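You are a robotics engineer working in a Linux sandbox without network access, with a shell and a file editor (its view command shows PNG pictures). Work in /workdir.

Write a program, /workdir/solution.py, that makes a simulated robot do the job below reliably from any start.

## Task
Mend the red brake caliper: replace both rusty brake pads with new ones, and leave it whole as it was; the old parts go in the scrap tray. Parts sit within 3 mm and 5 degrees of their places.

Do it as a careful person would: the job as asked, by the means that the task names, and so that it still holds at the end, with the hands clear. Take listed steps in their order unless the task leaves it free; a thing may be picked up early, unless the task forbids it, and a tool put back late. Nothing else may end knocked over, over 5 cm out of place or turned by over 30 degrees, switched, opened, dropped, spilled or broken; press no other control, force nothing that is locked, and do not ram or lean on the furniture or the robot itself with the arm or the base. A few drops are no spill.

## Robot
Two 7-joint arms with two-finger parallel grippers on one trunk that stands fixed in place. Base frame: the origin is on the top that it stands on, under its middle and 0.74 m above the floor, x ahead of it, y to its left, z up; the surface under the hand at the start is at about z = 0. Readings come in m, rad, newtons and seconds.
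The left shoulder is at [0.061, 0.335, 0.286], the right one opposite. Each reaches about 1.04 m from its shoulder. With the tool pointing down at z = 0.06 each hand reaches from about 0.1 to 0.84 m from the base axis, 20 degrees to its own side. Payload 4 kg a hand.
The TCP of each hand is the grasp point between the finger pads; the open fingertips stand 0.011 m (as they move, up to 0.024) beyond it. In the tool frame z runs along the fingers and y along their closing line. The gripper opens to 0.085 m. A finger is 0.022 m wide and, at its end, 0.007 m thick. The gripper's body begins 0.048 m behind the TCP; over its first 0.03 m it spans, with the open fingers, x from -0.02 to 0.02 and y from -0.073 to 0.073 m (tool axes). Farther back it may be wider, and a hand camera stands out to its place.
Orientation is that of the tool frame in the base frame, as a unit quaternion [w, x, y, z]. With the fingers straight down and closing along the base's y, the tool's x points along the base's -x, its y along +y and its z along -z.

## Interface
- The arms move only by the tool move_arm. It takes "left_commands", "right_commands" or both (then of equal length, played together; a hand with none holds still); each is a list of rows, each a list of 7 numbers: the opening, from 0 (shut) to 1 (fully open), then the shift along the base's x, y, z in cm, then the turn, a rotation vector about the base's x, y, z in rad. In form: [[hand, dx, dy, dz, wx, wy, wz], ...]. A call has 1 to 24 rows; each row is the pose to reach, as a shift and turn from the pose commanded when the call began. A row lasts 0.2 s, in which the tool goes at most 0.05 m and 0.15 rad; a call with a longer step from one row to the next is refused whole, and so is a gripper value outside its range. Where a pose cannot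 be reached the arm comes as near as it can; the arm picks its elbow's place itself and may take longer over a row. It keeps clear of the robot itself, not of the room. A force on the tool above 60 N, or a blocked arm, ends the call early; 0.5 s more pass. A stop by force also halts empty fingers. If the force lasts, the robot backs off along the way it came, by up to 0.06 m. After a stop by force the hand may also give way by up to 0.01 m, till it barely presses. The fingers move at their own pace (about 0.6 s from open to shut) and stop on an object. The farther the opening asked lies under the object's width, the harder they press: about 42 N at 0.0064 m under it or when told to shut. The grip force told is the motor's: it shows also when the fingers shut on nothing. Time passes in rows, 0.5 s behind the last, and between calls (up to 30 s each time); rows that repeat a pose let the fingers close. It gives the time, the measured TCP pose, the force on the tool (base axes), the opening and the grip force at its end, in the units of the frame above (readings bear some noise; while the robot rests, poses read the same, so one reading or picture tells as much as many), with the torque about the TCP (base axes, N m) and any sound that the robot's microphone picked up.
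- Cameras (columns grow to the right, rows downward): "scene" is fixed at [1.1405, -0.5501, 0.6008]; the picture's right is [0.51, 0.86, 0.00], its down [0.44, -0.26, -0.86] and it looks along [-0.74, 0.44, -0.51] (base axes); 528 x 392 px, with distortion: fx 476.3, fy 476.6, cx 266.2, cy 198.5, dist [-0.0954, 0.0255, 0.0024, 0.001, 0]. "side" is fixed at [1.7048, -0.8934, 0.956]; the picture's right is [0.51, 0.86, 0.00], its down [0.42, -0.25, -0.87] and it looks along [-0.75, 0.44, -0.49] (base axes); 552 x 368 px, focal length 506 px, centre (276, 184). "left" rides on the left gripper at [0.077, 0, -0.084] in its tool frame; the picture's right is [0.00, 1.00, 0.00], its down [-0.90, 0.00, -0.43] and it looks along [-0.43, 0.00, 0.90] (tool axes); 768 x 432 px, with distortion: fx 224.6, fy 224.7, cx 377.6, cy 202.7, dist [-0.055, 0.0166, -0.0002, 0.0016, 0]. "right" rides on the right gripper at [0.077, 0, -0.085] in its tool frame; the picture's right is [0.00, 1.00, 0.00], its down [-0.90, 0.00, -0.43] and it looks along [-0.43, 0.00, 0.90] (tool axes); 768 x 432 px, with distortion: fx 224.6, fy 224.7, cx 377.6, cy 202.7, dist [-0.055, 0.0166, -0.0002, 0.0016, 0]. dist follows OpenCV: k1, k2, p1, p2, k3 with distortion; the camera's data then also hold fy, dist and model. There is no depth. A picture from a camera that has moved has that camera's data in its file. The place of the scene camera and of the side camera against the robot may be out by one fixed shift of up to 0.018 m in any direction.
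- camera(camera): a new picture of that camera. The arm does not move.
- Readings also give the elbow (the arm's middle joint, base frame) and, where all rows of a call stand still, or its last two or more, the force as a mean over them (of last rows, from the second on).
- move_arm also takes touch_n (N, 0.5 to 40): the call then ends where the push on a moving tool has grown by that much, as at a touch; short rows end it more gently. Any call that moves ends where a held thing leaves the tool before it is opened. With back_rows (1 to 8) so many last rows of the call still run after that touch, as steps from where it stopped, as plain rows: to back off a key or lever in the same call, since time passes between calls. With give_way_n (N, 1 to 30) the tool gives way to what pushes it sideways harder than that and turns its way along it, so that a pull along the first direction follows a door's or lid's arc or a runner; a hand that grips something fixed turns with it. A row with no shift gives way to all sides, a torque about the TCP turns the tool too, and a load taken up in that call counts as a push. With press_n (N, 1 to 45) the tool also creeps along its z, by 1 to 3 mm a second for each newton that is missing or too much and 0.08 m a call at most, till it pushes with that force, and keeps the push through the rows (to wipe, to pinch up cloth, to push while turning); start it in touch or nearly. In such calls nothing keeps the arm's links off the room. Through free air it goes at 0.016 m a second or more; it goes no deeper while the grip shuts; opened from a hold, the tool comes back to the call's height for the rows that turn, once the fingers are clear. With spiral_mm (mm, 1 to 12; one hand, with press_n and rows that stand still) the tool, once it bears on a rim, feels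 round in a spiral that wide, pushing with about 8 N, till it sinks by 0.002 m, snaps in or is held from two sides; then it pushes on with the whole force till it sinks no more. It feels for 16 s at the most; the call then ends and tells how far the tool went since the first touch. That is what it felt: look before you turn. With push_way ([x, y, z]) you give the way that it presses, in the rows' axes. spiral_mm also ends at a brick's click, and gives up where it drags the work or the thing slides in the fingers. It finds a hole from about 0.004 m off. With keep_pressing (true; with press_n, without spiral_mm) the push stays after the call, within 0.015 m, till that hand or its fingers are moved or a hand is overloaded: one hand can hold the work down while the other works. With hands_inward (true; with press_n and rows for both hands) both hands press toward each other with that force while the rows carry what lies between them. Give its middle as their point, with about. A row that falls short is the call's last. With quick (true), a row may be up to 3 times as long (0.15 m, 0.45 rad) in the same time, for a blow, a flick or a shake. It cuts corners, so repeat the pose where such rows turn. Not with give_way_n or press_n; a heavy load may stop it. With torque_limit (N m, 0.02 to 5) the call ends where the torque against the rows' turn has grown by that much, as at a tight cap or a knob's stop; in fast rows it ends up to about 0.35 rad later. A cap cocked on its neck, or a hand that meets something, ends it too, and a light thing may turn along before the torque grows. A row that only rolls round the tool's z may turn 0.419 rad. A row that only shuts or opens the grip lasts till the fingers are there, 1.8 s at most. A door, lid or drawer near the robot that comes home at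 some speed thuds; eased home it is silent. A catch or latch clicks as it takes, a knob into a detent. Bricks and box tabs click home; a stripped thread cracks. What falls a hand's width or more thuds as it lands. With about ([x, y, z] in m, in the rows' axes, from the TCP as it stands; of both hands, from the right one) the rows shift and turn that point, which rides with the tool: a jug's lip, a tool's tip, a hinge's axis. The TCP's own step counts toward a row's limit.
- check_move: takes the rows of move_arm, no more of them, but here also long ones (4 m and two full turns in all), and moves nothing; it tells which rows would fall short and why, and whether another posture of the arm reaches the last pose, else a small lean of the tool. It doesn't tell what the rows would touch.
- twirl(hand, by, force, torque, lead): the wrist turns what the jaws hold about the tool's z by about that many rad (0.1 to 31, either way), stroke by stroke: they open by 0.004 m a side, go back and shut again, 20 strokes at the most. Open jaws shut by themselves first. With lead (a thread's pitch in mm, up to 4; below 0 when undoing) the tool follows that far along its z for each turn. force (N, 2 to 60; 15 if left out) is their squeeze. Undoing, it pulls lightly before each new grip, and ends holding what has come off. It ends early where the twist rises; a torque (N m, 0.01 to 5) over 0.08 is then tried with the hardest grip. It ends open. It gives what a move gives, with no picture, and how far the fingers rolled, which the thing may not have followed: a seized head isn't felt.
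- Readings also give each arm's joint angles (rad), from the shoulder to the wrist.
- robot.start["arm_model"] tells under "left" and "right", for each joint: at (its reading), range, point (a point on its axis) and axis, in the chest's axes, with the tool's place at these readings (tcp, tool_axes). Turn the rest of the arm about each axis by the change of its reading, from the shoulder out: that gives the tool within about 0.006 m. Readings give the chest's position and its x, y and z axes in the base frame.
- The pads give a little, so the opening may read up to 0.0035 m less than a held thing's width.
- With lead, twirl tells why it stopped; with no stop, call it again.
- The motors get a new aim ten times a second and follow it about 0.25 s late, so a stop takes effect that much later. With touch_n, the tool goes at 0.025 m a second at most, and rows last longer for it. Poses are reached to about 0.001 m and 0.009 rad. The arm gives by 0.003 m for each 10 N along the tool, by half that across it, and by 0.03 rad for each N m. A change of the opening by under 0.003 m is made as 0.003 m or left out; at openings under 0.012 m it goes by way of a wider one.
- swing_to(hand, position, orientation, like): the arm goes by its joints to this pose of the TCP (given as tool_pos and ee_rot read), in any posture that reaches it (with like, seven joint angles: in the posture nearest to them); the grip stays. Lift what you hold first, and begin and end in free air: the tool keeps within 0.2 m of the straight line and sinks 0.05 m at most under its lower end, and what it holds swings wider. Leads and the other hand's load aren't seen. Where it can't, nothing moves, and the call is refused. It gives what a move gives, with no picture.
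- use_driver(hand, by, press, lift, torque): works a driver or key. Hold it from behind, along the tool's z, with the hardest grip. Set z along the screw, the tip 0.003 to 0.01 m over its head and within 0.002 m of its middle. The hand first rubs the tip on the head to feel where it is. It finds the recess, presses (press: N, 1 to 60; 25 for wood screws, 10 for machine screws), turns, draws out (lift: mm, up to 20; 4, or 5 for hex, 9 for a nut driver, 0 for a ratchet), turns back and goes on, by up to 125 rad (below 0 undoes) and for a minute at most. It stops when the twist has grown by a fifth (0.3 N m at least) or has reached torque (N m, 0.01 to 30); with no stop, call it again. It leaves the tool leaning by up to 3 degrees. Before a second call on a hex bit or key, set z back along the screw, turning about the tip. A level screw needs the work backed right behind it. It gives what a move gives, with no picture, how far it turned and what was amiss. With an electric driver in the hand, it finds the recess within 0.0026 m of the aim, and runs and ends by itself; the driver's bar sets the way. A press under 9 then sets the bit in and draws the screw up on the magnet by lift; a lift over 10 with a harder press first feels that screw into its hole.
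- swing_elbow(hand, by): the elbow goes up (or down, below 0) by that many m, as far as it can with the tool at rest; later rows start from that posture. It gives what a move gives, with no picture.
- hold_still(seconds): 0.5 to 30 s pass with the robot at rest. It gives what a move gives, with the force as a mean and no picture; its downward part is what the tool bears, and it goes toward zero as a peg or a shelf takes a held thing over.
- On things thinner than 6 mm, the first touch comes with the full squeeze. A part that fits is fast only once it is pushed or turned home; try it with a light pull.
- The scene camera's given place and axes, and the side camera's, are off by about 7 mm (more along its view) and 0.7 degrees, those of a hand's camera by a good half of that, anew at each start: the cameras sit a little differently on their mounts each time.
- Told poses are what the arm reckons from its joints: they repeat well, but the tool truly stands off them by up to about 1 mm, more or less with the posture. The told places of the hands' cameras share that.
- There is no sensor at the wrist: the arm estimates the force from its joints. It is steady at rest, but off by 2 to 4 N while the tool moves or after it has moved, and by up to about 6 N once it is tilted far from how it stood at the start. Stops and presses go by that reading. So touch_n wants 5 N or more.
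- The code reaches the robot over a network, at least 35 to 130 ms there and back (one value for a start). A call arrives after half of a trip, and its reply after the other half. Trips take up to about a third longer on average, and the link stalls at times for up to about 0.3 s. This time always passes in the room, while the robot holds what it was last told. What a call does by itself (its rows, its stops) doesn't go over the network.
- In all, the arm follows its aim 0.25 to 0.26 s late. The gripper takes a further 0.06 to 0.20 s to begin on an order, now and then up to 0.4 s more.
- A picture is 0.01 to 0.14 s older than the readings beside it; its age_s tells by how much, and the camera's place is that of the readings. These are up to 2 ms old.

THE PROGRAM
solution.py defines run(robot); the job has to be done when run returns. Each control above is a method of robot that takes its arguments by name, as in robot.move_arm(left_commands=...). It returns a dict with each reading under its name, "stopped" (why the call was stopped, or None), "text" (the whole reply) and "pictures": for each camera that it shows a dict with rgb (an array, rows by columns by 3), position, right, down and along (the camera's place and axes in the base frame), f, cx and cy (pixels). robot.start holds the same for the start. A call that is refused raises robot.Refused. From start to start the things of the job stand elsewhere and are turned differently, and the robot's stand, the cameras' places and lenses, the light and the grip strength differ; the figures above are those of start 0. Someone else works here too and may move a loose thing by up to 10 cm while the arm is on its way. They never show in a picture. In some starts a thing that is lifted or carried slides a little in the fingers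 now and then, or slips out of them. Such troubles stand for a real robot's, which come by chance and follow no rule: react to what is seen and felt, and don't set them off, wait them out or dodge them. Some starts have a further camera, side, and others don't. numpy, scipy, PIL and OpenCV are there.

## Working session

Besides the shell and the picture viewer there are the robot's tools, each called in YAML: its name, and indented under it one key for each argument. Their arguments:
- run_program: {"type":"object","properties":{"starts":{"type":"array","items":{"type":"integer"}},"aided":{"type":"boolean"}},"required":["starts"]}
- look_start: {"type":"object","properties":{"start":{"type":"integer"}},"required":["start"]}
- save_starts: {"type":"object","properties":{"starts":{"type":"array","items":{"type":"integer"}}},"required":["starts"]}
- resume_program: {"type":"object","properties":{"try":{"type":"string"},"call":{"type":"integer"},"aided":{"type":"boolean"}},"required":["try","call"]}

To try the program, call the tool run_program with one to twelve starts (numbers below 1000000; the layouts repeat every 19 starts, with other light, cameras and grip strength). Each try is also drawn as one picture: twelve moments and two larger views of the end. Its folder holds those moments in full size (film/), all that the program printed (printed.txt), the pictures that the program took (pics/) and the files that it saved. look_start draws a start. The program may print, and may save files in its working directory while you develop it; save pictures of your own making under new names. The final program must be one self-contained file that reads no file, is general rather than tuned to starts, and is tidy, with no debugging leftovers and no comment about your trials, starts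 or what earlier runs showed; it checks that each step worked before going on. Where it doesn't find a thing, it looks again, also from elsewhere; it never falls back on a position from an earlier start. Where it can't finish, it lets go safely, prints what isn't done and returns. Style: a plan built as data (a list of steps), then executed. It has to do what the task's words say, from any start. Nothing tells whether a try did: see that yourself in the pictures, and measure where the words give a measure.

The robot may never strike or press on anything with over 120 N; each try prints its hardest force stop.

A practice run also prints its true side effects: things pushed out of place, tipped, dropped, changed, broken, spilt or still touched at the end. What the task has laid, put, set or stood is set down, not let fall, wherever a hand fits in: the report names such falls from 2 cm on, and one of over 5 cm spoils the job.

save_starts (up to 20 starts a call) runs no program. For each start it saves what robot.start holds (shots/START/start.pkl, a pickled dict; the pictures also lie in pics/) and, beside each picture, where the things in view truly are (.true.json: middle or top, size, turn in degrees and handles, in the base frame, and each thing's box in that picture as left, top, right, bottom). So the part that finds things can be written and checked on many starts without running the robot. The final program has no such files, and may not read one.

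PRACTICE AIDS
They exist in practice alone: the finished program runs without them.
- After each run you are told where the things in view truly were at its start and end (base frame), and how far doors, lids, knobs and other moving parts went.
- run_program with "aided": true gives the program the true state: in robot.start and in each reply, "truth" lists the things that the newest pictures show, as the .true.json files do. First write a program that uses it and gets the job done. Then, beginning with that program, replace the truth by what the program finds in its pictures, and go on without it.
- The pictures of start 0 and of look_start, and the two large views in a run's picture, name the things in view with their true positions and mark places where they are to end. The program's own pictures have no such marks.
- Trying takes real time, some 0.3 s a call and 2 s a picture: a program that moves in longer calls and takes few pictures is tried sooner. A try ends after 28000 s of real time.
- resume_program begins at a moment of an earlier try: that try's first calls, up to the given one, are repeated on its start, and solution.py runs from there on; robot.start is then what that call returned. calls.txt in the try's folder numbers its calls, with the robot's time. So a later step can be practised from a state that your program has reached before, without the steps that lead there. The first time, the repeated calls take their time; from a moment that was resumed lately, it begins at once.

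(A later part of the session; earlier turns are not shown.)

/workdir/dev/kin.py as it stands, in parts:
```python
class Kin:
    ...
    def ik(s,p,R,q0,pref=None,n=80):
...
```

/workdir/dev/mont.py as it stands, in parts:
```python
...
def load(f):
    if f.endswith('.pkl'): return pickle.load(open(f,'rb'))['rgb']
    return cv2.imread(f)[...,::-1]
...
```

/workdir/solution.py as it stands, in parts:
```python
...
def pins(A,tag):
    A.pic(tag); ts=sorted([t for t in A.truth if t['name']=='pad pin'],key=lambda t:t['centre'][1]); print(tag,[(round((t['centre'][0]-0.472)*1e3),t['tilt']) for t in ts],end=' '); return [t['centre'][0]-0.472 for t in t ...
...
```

View /workdir/start0/pics/000_scene.png

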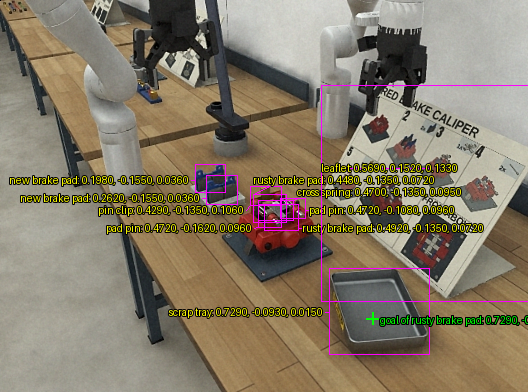

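```bash
cd /workdir; ls shots/0 shots/0/pics; python3 -c "
import json
d=json.load(open('shots/0/pics/'+[f for f in __import__('os').listdir('shots/0/pics') if 'scene.true' in f][0]))
print(json.dumps(d)[:4500])"; ls runs/003_start0 runs/015_start0 | tr '\n' ' '
```

```text
shots/0:
pics
start.pkl

shots/0/pics:
000_left.json
000_left.png
000_left.true.json
000_right.json
000_right.png
000_right.true.json
000_scene.json
000_scene.png
000_scene.true.json
000_side.json
000_side.png
000_side.true.json
{"time_s": 0.0, "things": [{"name": "new brake pad", "centre": [0.198, -0.155, 0.036], "size": [0.015, 0.076, 0.065], "yaw": 0.0, "tilt": 0, "foot_top_z": [0.004, 0.069], "box": [195, 164, 225, 192]}, {"name": "new brake pad", "centre": [0.262, -0.155, 0.036], "size": [0.015, 0.076, 0.065], "yaw": 0.0, "tilt": 0, "foot_top_z": [0.004, 0.069], "box": [206, 175, 237, 204]}, {"name": "cross spring", "centre": [0.47, -0.135, 0.095], "size": [0.057, 0.071, 0.023], "yaw": 0.0, "tilt": 0, "foot_top_z": [0.084, 0.107], "box": [258, 200, 293, 220]}, {"name": "pad pin", "centre": [0.472, -0.162, 0.096], "size": [0.011, 0.011, 0.104], "yaw": -92.0, "tilt": 90, "foot_top_z": [0.09, 0.101], "box": [258, 204, 281, 227]}, {"name": "pad pin", "centre": [0.472, -0.108, 0.096], "size": [0.011, 0.011, 0.104], "yaw": -92.0, "tilt": 90, "foot_top_z": [0.09, 0.101], "box": [280, 198, 305, 218]}, {"name": "pin clip", "centre": [0.429, -0.135, 0.106], "size": [0.006, 0.072, 0.034], "yaw": 0.0, "tilt": 0, "foot_top_z": [0.089, 0.123], "box": [250, 186, 281, 205]}, {"name": "rusty brake pad", "centre": [0.448, -0.135, 0.072], "size": [0.008, 0.076, 0.065], "yaw": 0.0, "tilt": 0, "foot_top_z": [0.04, 0.105], "box": [253, 194, 286, 222]}, {"name": "rusty brake pad", "centre": [0.492, -0.135, 0.072], "size":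 [0.008, 0.076, 0.065], "yaw": 180.0, "tilt": 0, "foot_top_z": [0.04, 0.105], "box": [264, 204, 298, 230]}, {"name": "scrap", "top": [0.729, -0.093, 0.004], "size": [0.164, 0.124], "yaw": -26.0}, {"name": "leaflet", "centre": [0.569, 0.152, 0.133], "size": [0.42, 0.193, 0.265], "yaw": -4.0, "tilt": 0, "foot_top_z": [0.0, 0.265], "box": [321, 85, 538, 301]}, {"name": "scrap tray", "centre": [0.729, -0.093, 0.015], "size": [0.17, 0.13, 0.03], "yaw": -26.0, "tilt": 0, "foot_top_z": [0.0, 0.03], "box": [329, 268, 429, 354]}]}
runs/003_start0: calls.txt film film.png g0.pkl g20.pkl g40.pkl g85.pkl l0.pkl l1.pkl l2.pkl pics printed.txt r0.pkl r1.pkl r2.pkl r3.pkl r4.pkl solution.py v0.pkl v1.pkl v2.pkl v3.pkl v4.pkl v5.pkl  runs/015_start0: calls.txt e0.pkl e1.pkl e2.pkl e3.pkl e4.pkl e5.pkl film film.png n01.pkl n02.pkl pb0.pkl pb1.pkl ph0.pkl ph1.pkl pics printed.txt q0.pkl q1.pkl s1.pkl solution.py sp0.pkl sp1.pkl sp2.pkl sp3.pkl t0.pkl t1.pkl tmp.pkl 
```

```bash
cd /workdir; cat dev/mont.py; python3 - <<'E'
import pickle,cv2,numpy as np
fs=['runs/003_start0/v0.pkl','runs/003_start0/v3.pkl','runs/003_start0/r0.pkl','runs/003_start0/r2.pkl','runs/015_start0/sp0.pkl','runs/015_start0/t0.pkl']
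ims=[pickle.load(open(f,'rb'))['rgb'] for f in fs]
im=np.vstack([np.hstack(ims[i:i+2]) for i in (0,2,4)])
cv2.imwrite('/tmp/a.png',im[...,::-1])
E
```

```text
import sys,pickle,numpy as np,cv2
def load(f):
    if f.endswith('.pkl'): return pickle.load(open(f,'rb'))['rgb']
    return cv2.imread(f)[...,::-1]
def mont(files,out,crop=None,scale=1,cols=2):
    ims=[]
    for f in files:
        im=load(f) if isinstance(f,str) else f
        if crop: im=im[crop[1]:crop[3],crop[0]:crop[2]]
        im=cv2.resize(np.ascontiguousarray(im),None,fx=scale,fy=scale,interpolation=cv2.INTER_CUBIC)
        if isinstance(f,str): cv2.putText(im,'/'.join(f.split('/')[-3:]).replace('runs/',''),(3,14),0,0.5,(255,255,0),1)
        ims.append(im)
    h=max(i.shape[0] for i in ims); w=max(i.shape[1] for i in ims)
    W=np.zeros((h*((len(ims)+cols-1)//cols),w*cols,3),np.uint8)
    for k,i in enumerate(ims): W[h*(k//cols):h*(k//cols)+i.shape[0],w*(k%cols):w*(k%cols)+i.shape[1]]=i
    cv2.imwrite(out,W[...,::-1])
if __name__=='__main__':
    out=sys.argv[1]; crop=None if sys.argv[2]=='-' else list(map(int,sys.argv[2].split(',')))
    mont(sys.argv[5:],out,crop,float(sys.argv[3]),int(sys.argv[4]))
```

View /tmp/a.png

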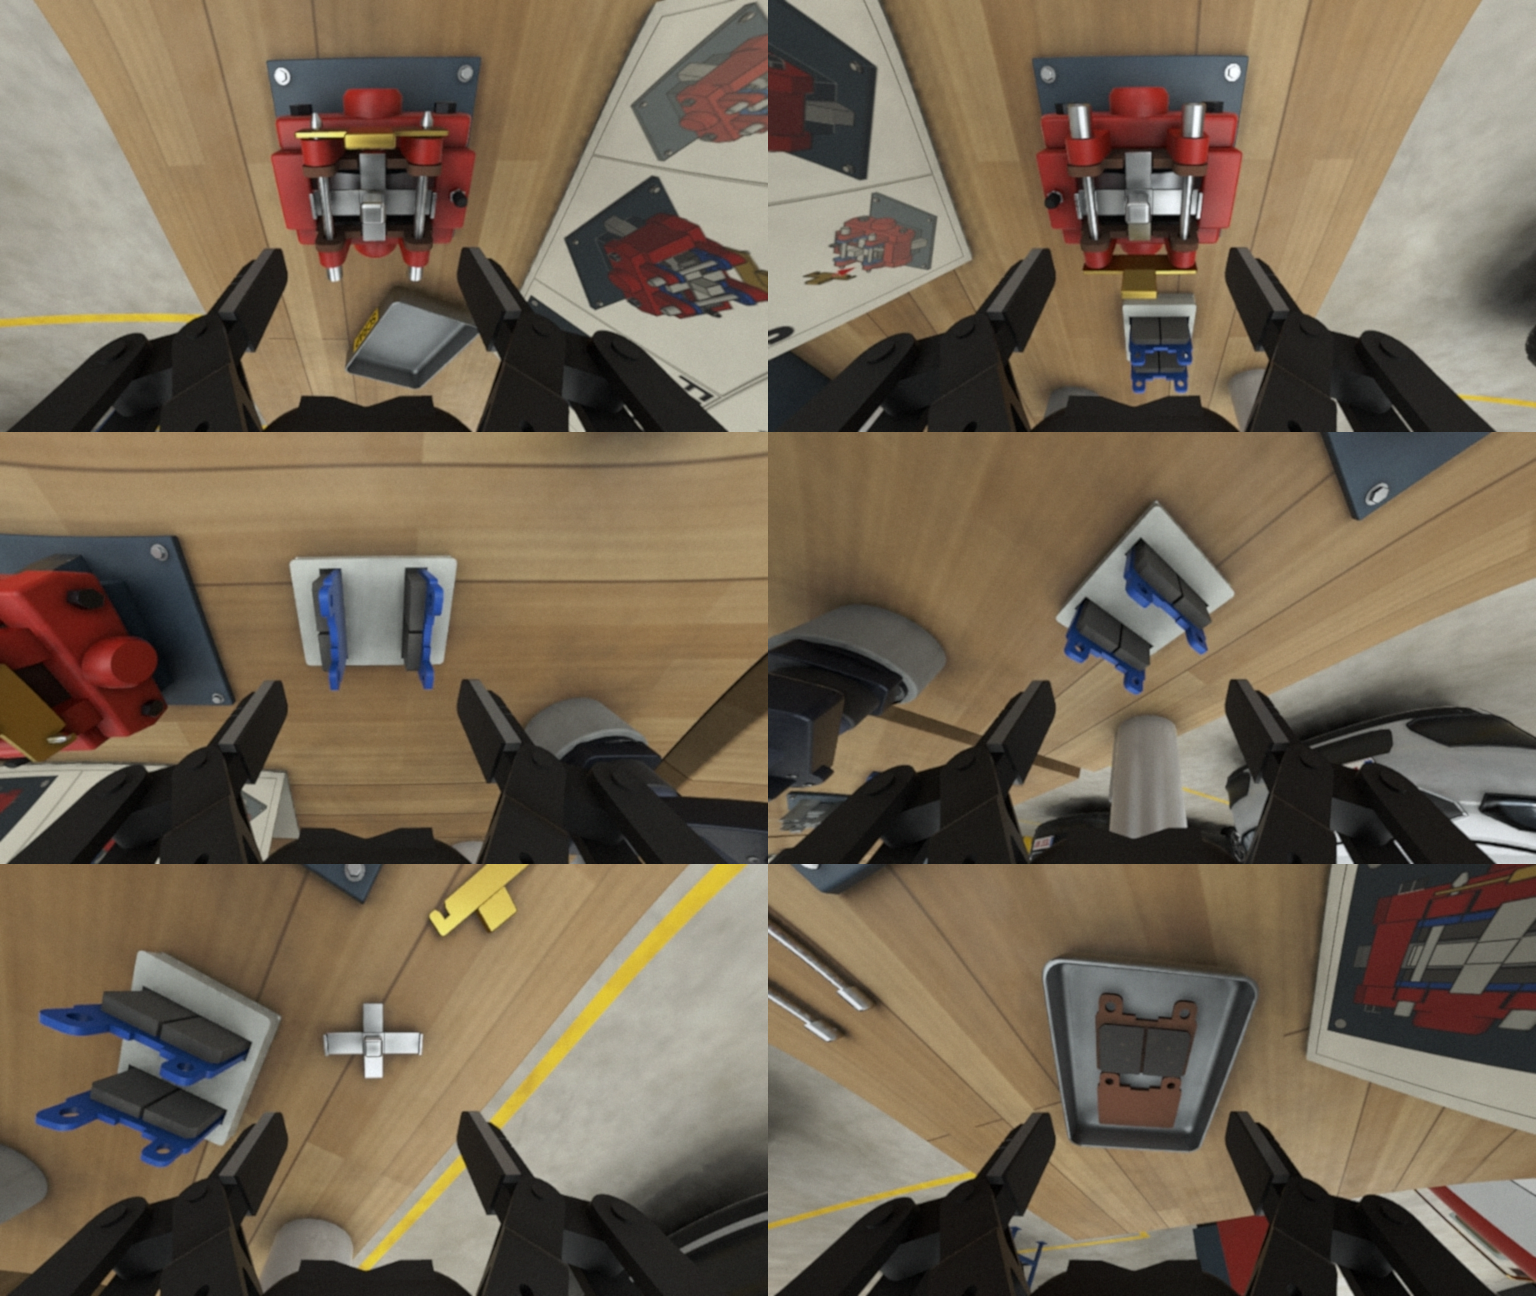

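```bash
cd /workdir; cut -c1-220 runs/015_start0/printed.txt | tail -22; grep -n camera runs/015_start0/calls.txt | tail -12 | cut -c1-120; tail -3 runs/015_start0/calls.txt | cut -c1-200; python3 -c "
import pickle
s=pickle.load(open('shots/0/start.pkl','rb')); print(list(s)); print(s['arm_model']['right']); print({k:(v if k!='rgb' else v.shape) for k,v in s['pictures']['right'].items()})"
```

```text
   [ 400.  -280.2  339.9] [-3.4  3.6  3.5] 
   like [ 0.1341  0.0815 -0.0089  1.667   0.0007  1.393   1.4278] 0.0 got [0.197, 0.082, 0.061, 1.667, -0.005, 1.395, 1.44]
grip 41.2
   18.2 heard: pop
stopped in row 12 (right hand): the force on the tool changed by as much as was asked; the commanded pose now lies on the row's line, as far along as the tool got
 [ 21 1/-10N 5/-11N 10/-8N 15/-11N 19/-9N 24/-11N 28/-4N 30/-7N [ 0.  -2.9  1.7] ] q0 [(28, 89), (0, 90)] 
 [ 11 4/-15N 20/-11N 35/-12N 50/-12N [ 0.  -2.6  3.1] ] ph0 t 98.0 pad pin [0.568, -0.162, 0.096] 87.0 89 tool [-24.9   0.7  17.3] w 0.0056
   [ 580.8 -269.1   24.2] [-0.3  1.1  3.2] touch
pb0 t 105.5 pad pin [0.555, -0.269, 0.004] 82.0 88 tool [-24.7  -0.2  70.7] w 0.0208
 [ 26 -1/-10N 3/-11N 8/-7N 11/-10N 16/-5N 19/-12N 23/-6N 26/-11N 29/-4N [ 0.  -0.2  1.6] ] q1 [(83, 88), (28, 89)] 
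 [ 16 2/-18N 14/-10N 25/-12N 36/-14N 46/-13N 57/-13N [ 0. -1.  3.] ] ph1 t 184.6 pad pin [0.565, -0.107, 0.096] 85.0 89 tool [-26.   -0.2  17.5] w 0.0056
   [ 589.7 -319.8   24.4] [-2.7  1.8  3.4] touch
pb1 t 192.6 pad pin [0.564, -0.32, 0.004] 82.0 88 tool [-25.9   0.1  70.6] w 0.0208
s1 t 204.0 cross spring [0.31, -0.27, 0.022] 30.0 0 tool [ 0.9 -0.1 22.8] w 0.0141
n01 t 337.7 new brake pad [0.452, -0.135, 0.143] 6.0 4 tool [ 2.6 -0.2 28.5] w 0.0152
   [ 452.1 -138.2  166.5] [-1.5 -1.7  2.7] touch
   [ 453.9 -141.7  159.8] [-1.6 -7.2 19.2] 
   [ 454. -138.  132.] [0.1 0.8 2.1] touch
n02 t 343.0 new brake pad [0.454, -0.134, 0.107] 6.0 16 tool [ 4.2 -0.4 25. ] w 0.0147
175:175 266.0 s camera
186:186 284.3 s camera
190:190 289.8 s camera
194:194 295.3 s camera
198:198 300.9 s camera
202:202 305.5 s camera
206:206 310.2 s camera
210:210 316.0 s camera
214:214 321.8 s camera
218:218 328.0 s camera
226:226 337.8 s camera
230:230 343.1 s camera
228 340.9 s move_arm
229 343.0 s move_arm
230 343.1 s camera
['stopped', 'text', 'time_s', 'left_tool_pos', 'left_ee_rot', 'left_force', 'left_moment', 'left_width', 'left_finger_force', 'left_joint angles', 'left_elbow', 'right_tool_pos', 'right_ee_rot', 'right_force', 'right_moment', 'right_width', 'right_finger_force', 'right_joint angles', 'right_elbow', 'chest position', 'chest axes', 'pictures', 'arm_model']
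{'at': [2.04046, -0.52412, 1.24198, 1.71897, 0.49375, 1.60134, 2.31396], 'range': [[-3.05433, 3.05433], [-2.19911, 2.19911], [-3.05433, 3.05433], [0.03491, 2.53073], [-3.05433, 3.05433], [-2.04204, 2.04204], [-3.05433, 3.05433]], 'point': [[0.06, -0.33, -0.1283], [0.0648, -0.3276, 0.0], [0.1181, -0.4186, 0.1822], [0.1616, -0.5087, 0.3673], [0.2983, -0.3516, 0.377], [0.3698, -0.2735, 0.3804], [0.3698, -0.2732, 0.2129]], 'axis': [[0.0, 0.0, 1.0], [-0.8917, -0.4526, 0.0], [-0.2265, 0.4462, -0.8658], [-0.6587, 0.5846, 0.4736], [-0.6762, -0.7361, -0.0319], [-0.7364, 0.6765, -0.0001], [-0.001, -0.0009, 1.0]], 'slides': [False, False, False, False, False, False, False], 'tcp': [0.37, -0.2731, 0.0709], 'tool_axes': [[-1.0, -0.0002, -0.001], [-0.0002, 1.0, 0.0009], [0.001, 0.0009, -1.0]]}
{'position': array([ 0.2938, -0.2731,  0.4417]), 'right': array([-1.1e-03,  1.0e+00, -3.0e-04]), 'down': array([0.9019, 0.0011, 0.4321]), 'along': array([ 4.321e-01,  2.000e-04, -9.019e-01]), 'f': 224.6, 'cx': 377.6, 'cy': 202.7, 'fy': 224.7, 'dist': array([-0.055 ,  0.0166, -0.0002,  0.0016,  0.    ]), 'model': 'radial', 'age_s': 0.027, 'rgb': (432, 768, 3)}
```

```bash
mkdir -p /workdir/src && cd /workdir && cat > src/a_core.py <<'E'
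"""Replaces both pads of a brake caliper with one arm and its hand camera.

Lengths are millimetres and poses are 4 x 4 matrices in the robot's base frame. The caliper's own
frame stands on the bench under its middle, with x from the clip toward the heads of the pins.
"""
import itertools
from collections import namedtuple

import cv2
import numpy as np
from numpy.linalg import inv, norm
from scipy.spatial import ConvexHull
from scipy.spatial.transform import Rotation


class GiveUp(Exception):
    """The job cannot be carried on."""


# ---------------------------------------------------------------------------------------- poses

def frame(axes=np.eye(3), at=(0, 0, 0)):
    pose = np.eye(4)
    pose[:3, :3], pose[:3, 3] = axes, at
    return pose


def shift(x=0, y=0, z=0):
    return frame(at=(x, y, z))


def nudge(step):
    """The pose of a shift (three numbers) and a rotation vector (three more)."""
    return frame(cv2.Rodrigues(np.array(step[3:], float))[0], step[:3])


def turn(axis, degrees):
    return nudge(np.radians(degrees) * np.eye(6)[3 + "xyz".index(axis)])


def apply(pose, points):
    """Moves points by one pose, or by each of a stack of poses."""
    return np.asarray(points) @ np.swapaxes(pose[..., :3, :3], -1, -2) + (
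        pose[..., None, :3, 3] if pose.ndim > 2 else pose[:3, 3])


def gap(start, end):
    """The shift and the rotation vector, in base axes, that lead from one pose to another."""
    return np.r_[end[:3, 3] - start[:3, 3], Rotation.from_matrix(end[:3, :3] @ start[:3, :3].T).as_rotvec()]


def blend(start, end, share):
    step = gap(start, end) * share
    return frame(nudge(step)[:3, :3] @ start[:3, :3], start[:3, 3] + step[:3])


def wrap(angle):
    return (angle + np.pi) % (2 * np.pi) - np.pi


DOWN = turn("y", 180)
E
cat > dev/hand0.py <<'E'
class Hand:
    def __init__(self, robot, side):
        self.robot, self.side = robot, side
        self.note(robot.start)
        self.aim, self.opening = self.pose, min(self.width, 85)

    def note(self, reply):
        w, x, y, z = reply[self.side + "_ee_rot"]
        self.pose = frame(Rotation.from_quat([x, y, z, w]).as_matrix(), 1000 * np.array(reply[self.side + "_tool_pos"]))
        self.width = 1000 * reply[self.side + "_width"]
        self.force = np.array(reply[self.side + "_force"])
        self.moment = np.array(reply[self.side + "_moment"])
        self.joints = np.array(reply[self.side + "_joint angles"])
        self.stopped, self.text = reply["stopped"], reply["text"]
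        self.reply = reply

    def play(self, poses, **options):
        for first in range(0, len(poses), 20):
            part = poses[first:first + 20]
            rows = [[self.opening / 85, *(gap(self.aim, pose) / [10, 10, 10, 1, 1, 1]).tolist()] for pose in part]
            self.note(self.robot.move_arm(**{self.side + "_commands": rows}, **options))
            self.aim = self.pose if self.stopped else part[-1]
            if self.stopped:
                return False
        return True

    def line(self, goal, pace=30, **options):
        step = gap(self.aim, goal)
        count = max(1, int(np.ceil(max(norm(step[:3]) / pace, norm(step[3:]) / 0.12))))
        return self.play([blend(self.aim, goal, k / count) for k in range(1, count + 1)], **options)

    def settle(self, goal, pace=30):
        self.line(goal, pace)
        errs=[]
        for _ in range(3):
            miss = gap(self.pose, goal); errs.append((round(norm(miss[:3]),2),round(norm(miss[3:])*1e3,1)))
            if norm(miss[:3]) < 0.3 and norm(miss[3:]) < 0.004:
                break
            self.aim = self.pose
            self.line(goal, pace)
        print('    settle',errs)

    def jaws(self, opening):
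        self.opening = opening
        self.play([self.aim])
E
cat > dev/e15.py <<'E'
import pickle
np.set_printoptions(precision=1,suppress=True,linewidth=170)
def tool(x,y,z,yaw,pitch=0): return shift(x,y,z)@turn('z',yaw)@turn('y',pitch)@DOWN
def pic(A,name,cam='right'):
    r=A.robot.camera(camera=cam); p=r['pictures'][cam]; t=r.get('truth'); t=t['things'] if isinstance(t,dict) else t
    if name: pickle.dump(dict(p,tp=A.pose[:3,3]/1e3,tR=A.pose[:3,:3],truth=t,width=A.width/1e3),open(name+'.pkl','wb'))
    return t
def near(A,name,tag=None,at=None):
    ts=[t for t in pic(A,tag) if t['name']==name]; at=A.pose[:3,3] if at is None else at
    if not ts: print(tag,'not seen'); return
    t=min(ts,key=lambda t:norm(1e3*np.array(t['centre'])-at)); c=1e3*np.array(t['centre'])
    print(tag,name,c,t['yaw'],t['tilt'],t['foot_top_z'],'tool',apply(inv(A.pose),c),'w',A.width); return c
def st(A,tag):
    print('  ',tag,A.pose[:3,3],A.force,'touch' if A.stopped and 'asked' in A.stopped else (A.stopped or '')[:80],[l for l in A.text.split('\n') if 'heard' in l or 'reach' in l] or '')
    if A.stopped and 'asked' not in A.stopped: raise SystemExit
def up(A,z,**k): A.line(shift(z=z)@A.aim,**k)
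def work(A,pivot,dist,lead,amp):
    P0=A.aim.copy(); u=np.array([np.sign(dist),0,0]); off=np.zeros(3); s=0; o=[]; hist=[]; f0=A.force.copy(); loc=apply(inv(P0),pivot)
    a0=0;p0=np.zeros(3)
    for i in range(60):
        a=amp*(-1)**i; p=u*min(s+lead,abs(dist)+2)+off; n=max(3,int(np.ceil(abs(a-a0)/7)))
        A.play([shift(*(pivot+p0+(p-p0)*k/n))@turn('x',a0+(a-a0)*k/n)@shift(*-pivot)@P0 for k in range(1,n+1)]); a0,p0=a,p
        q=apply(A.pose,loc)-pivot; s=q@u; hist.append(s)
        if i%2==0: o.append('%.0f/%.0fN'%(s,(A.force-f0)@u))
        if A.stopped: o.append(A.stopped[30:70]); break
        if s>abs(dist)-0.3 or (i>6 and s<hist[-7]+1): break
        off-=0.3*(q-u*s)
    A.line(shift(*u*s)@P0); print(' [',i,' '.join(o),off,']')
def shove(A,dist):
    P0=A.aim.copy(); p0=A.pose[:3,3].copy(); s=0; off=np.zeros(3); o=[]; f0=A.force.copy(); lag=0
    for i in range(30):
        ahead=min(s+min(lag+8,16),dist+12); A.line(shift(*(off+[-ahead,0,0]))@P0,4); q=A.pose[:3,3]-p0; s2=-q[0]; off[1:]-=0.7*q[1:]; lag=ahead-s2
        o.append('%.0f/%.0fN'%(s2,(A.force-f0)[0]))
        if s2<s+0.7: break
        s=s2
    A.line(shift(x=-s+5)@P0); print(' shove [',' '.join(o),']')
def run(robot):
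    A=Hand(robot,'right')
    try: job(A)
    except SystemExit: pass
def job(A):
    up(A,100); A.line(tool(470,-135,200,-90)); A.line(tool(470,-135,200,-90))
    for k,(sg,yaw,px) in enumerate(((-1,-90,262),(1,-270,198))):
        A.opening=30; A.line(tool(px+30,-155,200,-90)); A.settle(tool(px,-155,100,-90)); st(A,'over')
        A.settle(tool(px,-155,64,-90)); st(A,'at'); A.jaws(0); up(A,40,pace=10,touch_n=15); st(A,'lift'); A.line(shift(30,0,80)@A.aim)
        if k: A.line(tool(400,-135,185,-180))
        x=470+sg*18.5
        A.line(tool(x-sg*4,-135,185,yaw)); A.settle(tool(x-sg*4,-135,172,yaw)); near(A,'new brake pad',f'n{k}1')
        A.line(tool(x-sg*4,-135,150,yaw),5,touch_n=8); st(A,'a'); A.settle(tool(x,-135,150,yaw),3)
        A.line(tool(x,-135,94,yaw),4,touch_n=8); st(A,'b'); near(A,'new brake pad',f'n{k}2')
        if A.pose[2,3]>108: return
        A.jaws(24); up(A,80); near(A,'new brake pad',f'n{k}3')
        if k: A.line(tool(400,-200,185,-180))
    A.opening=26; A.line(tool(310,-270,170,-150)); A.settle(tool(310,-270,34.5,-150)); A.jaws(0); up(A,120); A.line(tool(470,-135,150,180)); A.settle(tool(470,-135,135,180)); near(A,'cross spring','s4')
    up(A,-24,pace=4,touch_n=8); st(A,'spring'); A.jaws(26); up(A,50); near(A,'cross spring','s5')
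    for k,(y,sp) in enumerate(((-162.5,(555,-269)),(-107.5,(564,-320)))):
        A.line(tool(*sp,150,180)); c=near(A,'pad pin',None,np.r_[sp,0])
        A.opening=21; A.settle(tool(c[0]+3,c[1],32,180,1.73)); up(A,-15,pace=2,touch_n=5); st(A,'bench'); up(A,1.2); A.jaws(0); z=A.pose[2,3]; near(A,'pad pin',f'pg{k}'); up(A,110)
        dep=z-4.46; A.line(tool(575,y,125,180)); A.settle(tool(571,y,96+dep,180)); near(A,'pad pin',f'pi{k}')
        A.line(shift(-20)@A.aim,2,touch_n=7); st(A,'enter'); pic(A,f'pj{k}'); c=A.aim[:3,3]-[0,0,dep]; work(A,c,524-c[0],7,14); A.jaws(26); up(A,50); e=near(A,'pad pin',f'pk{k}')[0]-472; twist=False
        for it in range(6):
            if twist:
                x=523+e-3*(e>10); A.opening=26; A.line(tool(x,y,160,180)); A.settle(tool(x,y,113,180)); A.jaws(0); work(A,np.array([x,y,96]),-min(e,14),7,17); A.jaws(26)
            else:
                x=524+e+15; A.opening=0; A.line(tool(x,y+2,150,180)); A.settle(tool(x,y+2,114,180)); shove(A,e+4)
            up(A,50); e=near(A,'pad pin',f'pl{k}',np.array([490,y,96]))[0]-472; twist=not twist
            if e<0.8: break
    A.line(tool(420,-250,180,-90)); c=near(A,'pin clip','c2')
    u=turn('z',-110)[:3,0]; G=tool(*(c+u*8),-110,60)@shift(z=-19); G[2,3]=23.5
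    A.opening=34; A.line(shift(z=80)@G); A.settle(shift(z=6)@G); up(A,-15,pace=2,touch_n=5); st(A,'bench'); up(A,1); A.jaws(0); near(A,'pin clip','c3'); up(A,140)
    g1=tool(428.5,-135,114,0,-30)@shift(z=-19)
    A.line(tool(400,-250,180,-90,-30)); A.settle(shift(z=30)@g1); c=near(A,'pin clip','c4'); g=shift(*(np.array([429,-135,106])-c))@A.aim
    A.settle(shift(z=20)@g); A.line(shift(z=-8)@g,2,touch_n=25); st(A,'clip'); near(A,'pin clip','c5'); A.jaws(34); up(A,100); near(A,'pin clip','c6')
E
cat src/a_core.py dev/hand0.py dev/e15.py > solution.py; python3 -c "import solution"
```

```text
(no output)
```

resume_program:
  try: "runs/015_start0"
  call: 218
  aided: true

```text
start 0: the program ran to its end; ended at 609 s after 235 calls; force stops 0; side effects: none; picture: runs/016_start0/film.png
truly, at the start (base frame, m): new brake pad middle [0.198, -0.155, 0.036], turned 0.0 degrees; new brake pad middle [0.262, -0.155, 0.036], turned 0.0 degrees; cross spring middle [0.47, -0.135, 0.095], turned 0.0 degrees; pad pin middle [0.472, -0.162, 0.096], turned -92.0 degrees; pad pin middle [0.472, -0.108, 0.096], turned -92.0 degrees; pin clip middle [0.429, -0.135, 0.106], turned 0.0 degrees; rusty brake pad middle [0.448, -0.135, 0.072], turned 0.0 degrees; rusty brake pad middle [0.492, -0.135, 0.072], turned 180.0 degrees; scrap top [0.729, -0.093, 0.004], turned -26.0 degrees; leaflet middle [0.569, 0.152, 0.133], turned -4.0 degrees; scrap tray middle [0.729, -0.093, 0.015], turned -26.0 degrees
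truly, at the end (base frame, m): new brake pad middle [0.489, -0.135, 0.072], turned 180.0 degrees; new brake pad middle [0.451, -0.136, 0.072], turned 0.0 degrees; cross spring middle [0.469, -0.135, 0.095], turned 0.0 degrees; pad pin middle [0.472, -0.162, 0.096], turned 92.0 degrees; pad pin middle [0.472, -0.108, 0.096], turned 91.0 degrees; pin clip middle [0.428, -0.288, 0.003], turned -111.0 degrees; rusty brake pad middle [0.704, -0.081, 0.008], turned -23.0 degrees; rusty brake pad middle [0.763, -0.11, 0.008], turned -28.0 degrees; scrap top [0.729, -0.093, 0.004], turned -26.0 degrees; leaflet middle [0.569, 0.152, 0.133], turned -4.0 degrees
, 0.103] tool [-3.3  1.7 69.9] w 25.9
    settle [(np.float64(1.16), np.float64(6.0)), (np.float64(0.92), np.float64(6.3)), (np.float64(0.55), np.float64(4.0))]
 shove [ 4/9N 8/17N 16/15N 24/15N 31/16N 38/15N 45/16N 51/18N 54/19N 54/19N ]
pl0 pad pin [ 472. -162.   96.] 92.0 91 [0.089, 0.103] tool [-68.5   1.8  66.9] w 0.0
None pad pin [ 564. -320.    4.] 82.0 88 [-0.004, 0.012] tool [ -1.7   0.2 145.4] w 0.0
    settle [(np.float64(0.76), np.float64(8.6)), (np.float64(0.64), np.float64(5.5)), (np.float64(0.58), np.float64(4.6))]
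   bench [ 566.3 -320.2   24.3] [-3.   1.   5.8] touch 
pg1 pad pin [ 564. -320.    4.] 82.0 88 [-0.004, 0.012] tool [-2.8  0.2 20.9] w 5.6
    settle [(np.float64(1.01), np.float64(7.2)), (np.float64(0.4), np.float64(10.8)), (np.float64(0.53), np.float64(6.0))]
pi1 pad pin [ 568. -107.   95.] 89.0 90 [0.089, 0.102] tool [-2.6 -0.1 21.3] w 5.6
   enter [ 559.3 -108.   116.9] [-0.8  3.   1.6] touch 
 [ 26 0/-13N 4/-11N 7/-9N 10/-10N 13/-10N 17/-10N 20/-9N 23/-10N 26/-11N 29/-10N 32/-10N 34/-5N 34/-6N 35/-4N [ 0.   0.2 -0.4] ]
pk1 pad pin [ 522. -108.   96.] 92.0 90 [0.089, 0.103] tool [-2.4  1.  70.9] w 25.9
    settle [(np.float64(0.9), np.float64(7.2)), (np.float64(0.6), np.float64(6.3)), (np.float64(0.79), np.float64(4.9))]
 shove [ 5/7N 9/14N 17/16N 25/15N 33/16N 41/17N 49/17N 56/18N 56/22N ]
pl1 pad pin [ 472. -108.   96.] 91.0 90 [0.089, 0.103] tool [-67.2   2.   67.5] w 0.0
c2 pin clip [ 428. -288.    3.] -111.0 90 [0.0, 0.006] tool [-37.3   7.1 177.2] w 0.0
    settle [(np.float64(87.8), np.float64(252.6)), (np.float64(86.03), np.float64(246.8)), (np.float64(84.31), np.float64(247.3))]
   bench [ 427.  -295.2  101. ] [-1.6  0.8  4.4]  ['right hand out of reach, approached as far as the arm can: row 7 (row 7: joint 1, 7 at its end (1 is at the shoulder); short by 0.004 m and 0.017 rad)']
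c3 pin clip [ 428. -288.    3.] -111.0 90 [0.0, 0.006] tool [-66.7  -1.2  73.5] w 0.0
    settle [(np.float64(88.15), np.float64(243.3)), (np.float64(1.04), np.float64(9.2)), (np.float64(0.77), np.float64(4.3))]
c4 pin clip [ 428. -288.    3.] -111.0 90 [0.0, 0.006] tool [  71.4 -152.7  140.8] w 0.0
    settle [(np.float64(1.04), np.float64(6.5)), (np.float64(1.07), np.float64(4.3)), (np.float64(0.4), np.float64(4.3))]
   clip [420.3  17.4 255.4] [-1.6  1.6  2.8]  
c5 pin clip [ 428. -288.    3.] -111.0 90 [0.0, 0.006] tool [ 121.2 -305.9  220.8] w 0.0
c6 pin clip [ 428. -288.    3.] -111.0 90 [0.0, 0.006] tool [ 173.1 -306.5  306.9] w 33.9
```

```bash
cd /workdir; sed 's/np.float64//g' runs/016_start0/printed.txt | head -42 | cut -c1-200; python3 dev/mont.py /tmp/a.png 230,90,530,400 1.6 3 runs/016_start0/{n01,n02,s4,pg0,pi0,pj0}.pkl
```

```text
    settle [((0.93), (8.7)), ((1.33), (3.5)), ((0.54), (6.0))]
   over [ 262.  -155.3   99.4] [-1.6  1.9  5.2]  
    settle [((0.75), (5.7)), ((0.17), (6.0)), ((0.24), (4.0))]
   at [ 262.1 -154.9   63.9] [-2.2  1.   3.4]  
   lift [ 262.7 -155.2  104.2] [-2.8 -0.8 -3.3]  
    settle [((1.1), (6.9)), ((1.18), (6.3)), ((0.64), (4.0))]
n01 new brake pad [ 455. -135.  145.] 0.0 1 [0.112, 0.177] tool [-0.5 -0.5 27. ] w 14.7
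   a [ 455.4 -135.3  149.9] [-1.1  1.8  2. ]  
    settle [((0.95), (3.5)), ((0.32), (5.3)), ((0.9), (3.5))]
   b [ 451.5 -135.6   99.8] [-0.7  0.9  0.9] touch 
n02 new brake pad [ 451. -136.   73.] 0.0 0 [0.04, 0.105] tool [-0.2 -0.4 26.8] w 14.7
n03 new brake pad [ 451. -136.   72.] 0.0 0 [0.04, 0.105] tool [  0.1  -0.  108.4] w 24.299999999999997
    settle [((0.42), (4.0)), ((1.16), (4.9)), ((0.96), (8.7))]
   over [ 198.1 -154.6  100.2] [-1.   1.6  2.6]  
    settle [((0.57), (9.2)), ((1.29), (7.2)), ((0.3), (7.2))]
   at [ 198.2 -155.    64.1] [-2.9  1.   0.5]  
   lift [ 198.1 -155.2  104.5] [-1.3  2.6 -0.3]  
    settle [((1.28), (6.9)), ((0.72), (6.3)), ((0.41), (9.4))]
n11 new brake pad [ 485. -135.  145.] 180.0 0 [0.112, 0.177] tool [ 0.2 -0.3 27.1] w 14.7
   a [ 484.8 -134.8  150.3] [-2.1  0.7  0.2]  
    settle [((0.32), (6.3)), ((0.5), (4.0)), ((0.88), (4.0))]
   b [ 488.8 -135.2  100.1] [-2.8  0.3 -0.2] touch 
n12 new brake pad [ 489. -135.   73.] 180.0 0 [0.04, 0.105] tool [-0.  -0.3 27.1] w 14.7
n13 new brake pad [ 489. -135.   72.] 180.0 0 [0.04, 0.105] tool [  0.6   0.2 107.2] w 24.299999999999997
    settle [((1.27), (2.8)), ((0.5), (4.0)), ((1.08), (7.2))]
    settle [((0.64), (8.2)), ((1.24), (10.4)), ((1.22), (6.6))]
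s4 cross spring [ 468. -135.  112.] 0.0 1 [0.1, 0.124] tool [-1.2 -0.1 23.3] w 14.1
   spring [ 470.2 -135.   123. ] [-0.7 -0.4  3. ] touch 
s5 cross spring [ 469. -135.   95.] 0.0 0 [0.084, 0.107] tool [-0.5  0.6 78.8] w 25.6
None pad pin [ 555. -269.    4.] 82.0 88 [-0.004, 0.012] tool [  0.1  -0.2 145.6] w 25.6
    settle [((0.77), (4.0)), ((0.62), (5.5)), ((1.03), (4.4))]
   bench [ 558.3 -269.5   24.2] [-3.5 -0.2  4.3] touch 
pg0 pad pin [ 555. -270.    5.] 82.0 88 [-0.004, 0.013] tool [-3.7  0.6 20.1] w 6.1000000000000005
    settle [((1.15), (6.6)), ((0.93), (6.0)), ((1.3), (10.0))]
pi0 pad pin [ 568. -162.   95.] 88.0 89 [0.088, 0.102] tool [-3.6 -0.2 21.1] w 5.6
   enter [ 559.9 -161.9  116.9] [-0.7  0.7  3.7] touch 
 [ 21 1/-14N 5/-9N 9/-9N 13/-9N 16/-12N 20/-10N 24/-13N 27/-11N 31/-10N 34/-5N 35/-3N [0.  0.8 0. ] ]
pk0 pad pin [ 521. -162.   96.] 91.0 90 [0.089, 0.103] tool [-3.3  1.7 69.9] w 25.9
    settle [((1.16), (6.0)), ((0.92), (6.3)), ((0.55), (4.0))]
 shove [ 4/9N 8/17N 16/15N 24/15N 31/16N 38/15N 45/16N 51/18N 54/19N 54/19N ]
pl0 pad pin [ 472. -162.   96.] 92.0 91 [0.089, 0.103] tool [-68.5   1.8  66.9] w 0.0
None pad pin [ 564. -320.    4.] 82.0 88 [-0.004, 0.012] tool [ -1.7   0.2 145.4] w 0.0
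```

View /tmp/a.png

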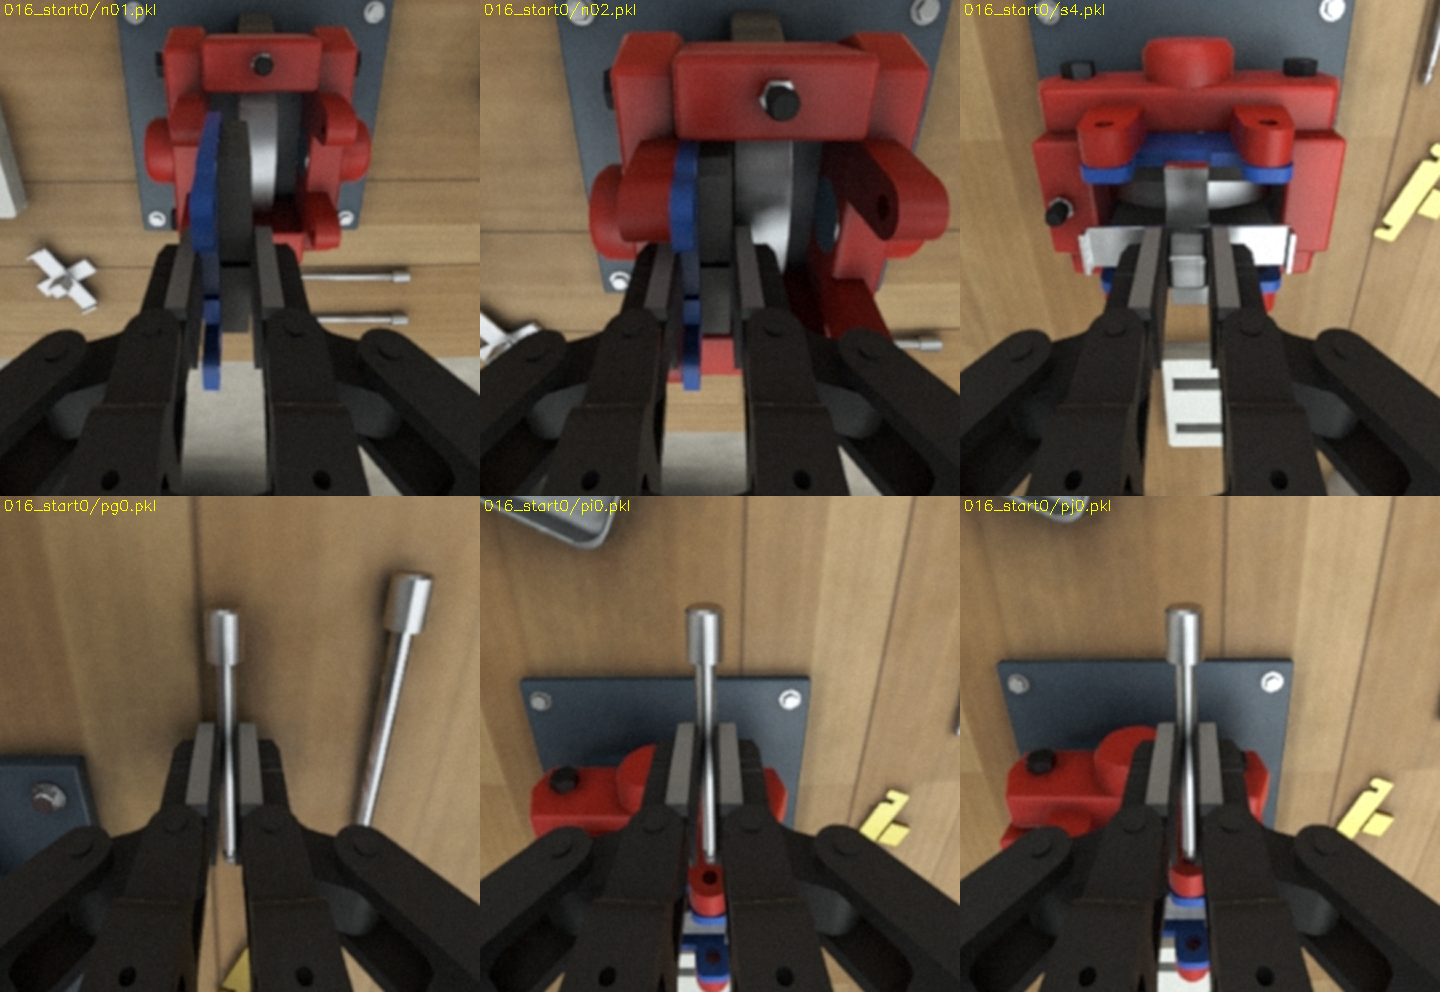

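```bash
cd /workdir; grep -n camera runs/016_start0/calls.txt | tail -6; python3 - <<'E'
s=open('dev/e15.py').read()
a=s.index('def job(A):')
s=s[:a]+'''def job(A):
    A.line(tool(480,-200,180,-135)); A.line(tool(420,-250,180,-90)); c=near(A,'pin clip','c2')
    u=turn('z',-110)[:3,0]; G=tool(*(c+u*8),-110,60)@shift(z=-19); G[2,3]=23.5
    A.opening=34; A.line(shift(z=80)@G); A.settle(shift(z=6)@G); st(A,'over'); print(A.joints); up(A,-15,pace=2,touch_n=5); st(A,'bench'); up(A,1); A.jaws(0); near(A,'pin clip','c3'); up(A,140)
    g1=tool(428.5,-135,114,0,-30)@shift(z=-19)
    A.line(tool(400,-250,180,-90,-30)); A.settle(shift(z=30)@g1); c=near(A,'pin clip','c4'); g=shift(*(np.array([429,-135,106])-c))@A.aim
    A.settle(shift(z=20)@g); A.line(shift(z=-8)@g,2,touch_n=25); st(A,'clip'); near(A,'pin clip','c5'); A.jaws(34); up(A,100); near(A,'pin clip','c6')
'''
open('dev/e16.py','w').write(s)
E
cat src/a_core.py dev/hand0.py dev/e16.py > solution.py
```

```text
426:426 573.2 s camera
428:428 576.7 s camera
437:437 586.2 s camera
444:444 598.0 s camera
450:450 605.9 s camera
453:453 608.5 s camera
```

resume_program:
  try: "runs/016_start0"
  call: 426
  aided: true

```text
start 0: the program ran to its end; ended at 609 s after 28 calls; force stops 0; side effects: none; picture: runs/017_start0/film.png
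truly, at the start (base frame, m): new brake pad middle [0.198, -0.155, 0.036], turned 0.0 degrees; new brake pad middle [0.262, -0.155, 0.036], turned 0.0 degrees; cross spring middle [0.47, -0.135, 0.095], turned 0.0 degrees; pad pin middle [0.472, -0.162, 0.096], turned -92.0 degrees; pad pin middle [0.472, -0.108, 0.096], turned -92.0 degrees; pin clip middle [0.429, -0.135, 0.106], turned 0.0 degrees; rusty brake pad middle [0.448, -0.135, 0.072], turned 0.0 degrees; rusty brake pad middle [0.492, -0.135, 0.072], turned 180.0 degrees; scrap top [0.729, -0.093, 0.004], turned -26.0 degrees; leaflet middle [0.569, 0.152, 0.133], turned -4.0 degrees; scrap tray middle [0.729, -0.093, 0.015], turned -26.0 degrees
truly, at the end (base frame, m): new brake pad middle [0.489, -0.135, 0.072], turned 180.0 degrees; new brake pad middle [0.451, -0.136, 0.072], turned 0.0 degrees; cross spring middle [0.469, -0.135, 0.095], turned 0.0 degrees; pad pin middle [0.472, -0.162, 0.096], turned 92.0 degrees; pad pin middle [0.472, -0.108, 0.096], turned 91.0 degrees; pin clip middle [0.428, -0.288, 0.003], turned -111.0 degrees; rusty brake pad middle [0.704, -0.081, 0.008], turned -23.0 degrees; rusty brake pad middle [0.763, -0.11, 0.008], turned -28.0 degrees; scrap top [0.729, -0.093, 0.004], turned -26.0 degrees; leaflet middle [0.569, 0.152, 0.133], turned -4.0 degrees
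c2 pin clip [ 428. -288.    3.] -111.0 90 [0.0, 0.006] tool [-37.6   9.2 177. ] w 0.0
    settle [(np.float64(87.18), np.float64(245.0)), (np.float64(85.97), np.float64(243.1)), (np.float64(83.91), np.float64(239.4))]
   over [ 424.2 -295.7  110.8] [-2.1 -0.1  4.5]  ['right hand out of reach, approached as far as the arm can: row 1 (row 1: joint 1, 7 at its end (1 is at the shoulder); short by 0.026 m and 0.07 rad)']
[-3.1 -0.9 -2.1  2.2 -1.3  1.6  3.1]
   bench [ 426.  -295.5  100.9] [0.5 0.4 3.4]  ['right hand out of reach, approached as far as the arm can: row 7 (row 7: joint 1, 7 at its end (1 is at the shoulder); short by 0.004 m and 0.017 rad)']
c3 pin clip [ 428. -288.    3.] -111.0 90 [0.0, 0.006] tool [-67.   -0.6  73.5] w 0.0
    settle [(np.float64(88.16), np.float64(245.5)), (np.float64(0.79), np.float64(2.6)), (np.float64(0.78), np.float64(4.1))]
c4 pin clip [ 428. -288.    3.] -111.0 90 [0.0, 0.006] tool [  71.8 -153.2  140.3] w 0.0
    settle [(np.float64(0.94), np.float64(7.9)), (np.float64(0.23), np.float64(6.0)), (np.float64(0.18), np.float64(6.0))]
   clip [420.1  18.1 255.6] [-1.6  2.9  3.4]  
c5 pin clip [ 428. -288.    3.] -111.0 90 [0.0, 0.006] tool [ 121.2 -307.   220.6] w 0.0
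c6 pin clip [ 428. -288.    3.] -111.0 90 [0.0, 0.006] tool [ 171.3 -306.6  307.5] w 33.9
```

```bash
cd /workdir; sed 's/np.float64//g' runs/017_start0/printed.txt | cut -c1-200; python3 dev/mont.py /tmp/a.png 230,90,530,400 1.3 4 runs/017_start0/c{3,4,5,6}.pkl
```

```text
c2 pin clip [ 428. -288.    3.] -111.0 90 [0.0, 0.006] tool [-37.6   9.2 177. ] w 0.0
    settle [((87.18), (245.0)), ((85.97), (243.1)), ((83.91), (239.4))]
   over [ 424.2 -295.7  110.8] [-2.1 -0.1  4.5]  ['right hand out of reach, approached as far as the arm can: row 1 (row 1: joint 1, 7 at its end (1 is at the shoulder); short by 0.026 m and 0.07 rad)
[-3.1 -0.9 -2.1  2.2 -1.3  1.6  3.1]
   bench [ 426.  -295.5  100.9] [0.5 0.4 3.4]  ['right hand out of reach, approached as far as the arm can: row 7 (row 7: joint 1, 7 at its end (1 is at the shoulder); short by 0.004 m and 0.017 rad)'
c3 pin clip [ 428. -288.    3.] -111.0 90 [0.0, 0.006] tool [-67.   -0.6  73.5] w 0.0
    settle [((88.16), (245.5)), ((0.79), (2.6)), ((0.78), (4.1))]
c4 pin clip [ 428. -288.    3.] -111.0 90 [0.0, 0.006] tool [  71.8 -153.2  140.3] w 0.0
    settle [((0.94), (7.9)), ((0.23), (6.0)), ((0.18), (6.0))]
   clip [420.1  18.1 255.6] [-1.6  2.9  3.4]  
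c5 pin clip [ 428. -288.    3.] -111.0 90 [0.0, 0.006] tool [ 121.2 -307.   220.6] w 0.0
c6 pin clip [ 428. -288.    3.] -111.0 90 [0.0, 0.006] tool [ 171.3 -306.6  307.5] w 33.9
```

View /tmp/a.png

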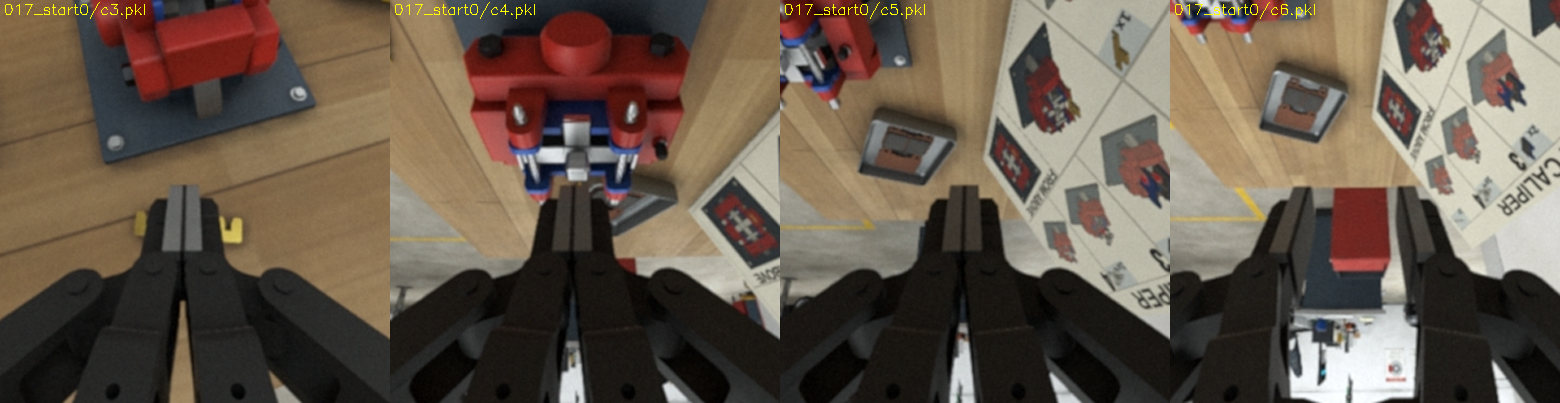

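```bash
cd /workdir; python3 - <<'E'
s=open('dev/e16.py').read()
s=s.replace("    A.line(tool(480,-200,180,-135)); A.line(tool(420,-250,180,-90));","""    print(A.joints); A.line(tool(420,-280,300,-135)); swing(A,tool(420,-280,300,-135)); A.line(tool(420,-250,180,-90));""")
s+='''
    for p in [(420,-280,200,-90),(262,-155,200,-90),(198,-155,100,-90),(198,-155,200,-90),(470,-135,200,-180),(470,-135,200,-270),(400,-200,185,-180),(310,-270,170,-150),(310,-270,60,-150),(310,-270,170,-150),(470,-135,150,-180),(555,-269,150,-180),(555,-269,60,-180),(575,-160,125,-180),(420,-250,180,-90),(420,-280,300,-135)]:
        t=A.reply['time_s']; A.line(tool(*p)); print(p,np.round(A.joints,2).tolist(),np.round(natural(A,tool(*p)),2).tolist(),round(A.reply['time_s']-t,1))
    for p in [(420,-280,200,-90),(262,-155,200,-90),(198,-155,200,-90),(470,-135,200,-270),(310,-270,170,-150),(555,-269,150,-180),(555,-269,140,-180)]:
        t=A.reply['time_s']; swing(A,tool(*p)); print(p,round(A.reply['time_s']-t,1),gap(A.pose,A.aim)*[1,1,1,1e3,1e3,1e3])
def natural(A,P):
    kin=Kin(pickle.load(open('/workdir/shots/0/start.pkl','rb')),'right'); p=P[:3,3]/1e3; R=P[:3,:3]
    b=kin.pt[0]; w=p-R[:,2]*0.31; az=np.arctan2(w[1]-b[1],w[0]-b[0]); yaw=np.arctan2(-R[0,1],R[1,1])
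    q=np.array([az,0.5,0,1.4,0,1.2,wrap(np.pi+(yaw-az))]); return kin.ik(p,R,q,q)[0]
def swing(A,P):
    q=natural(A,P); x,y,z,w=Rot.from_matrix(P[:3,:3]).as_quat()
    A.note(A.robot.swing_to(hand='right',position=(P[:3,3]/1e3).tolist(),orientation=[w,x,y,z],like=q.tolist())); A.aim=P; print('swing',np.round(q,2).tolist(),np.round(A.joints,2).tolist())
Rot=Rotation
'''+open('dev/kin.py').read()
open('dev/e17.py','w').write(s)
E
cat src/a_core.py dev/hand0.py dev/e17.py > solution.py
```

```text
(no output)
```

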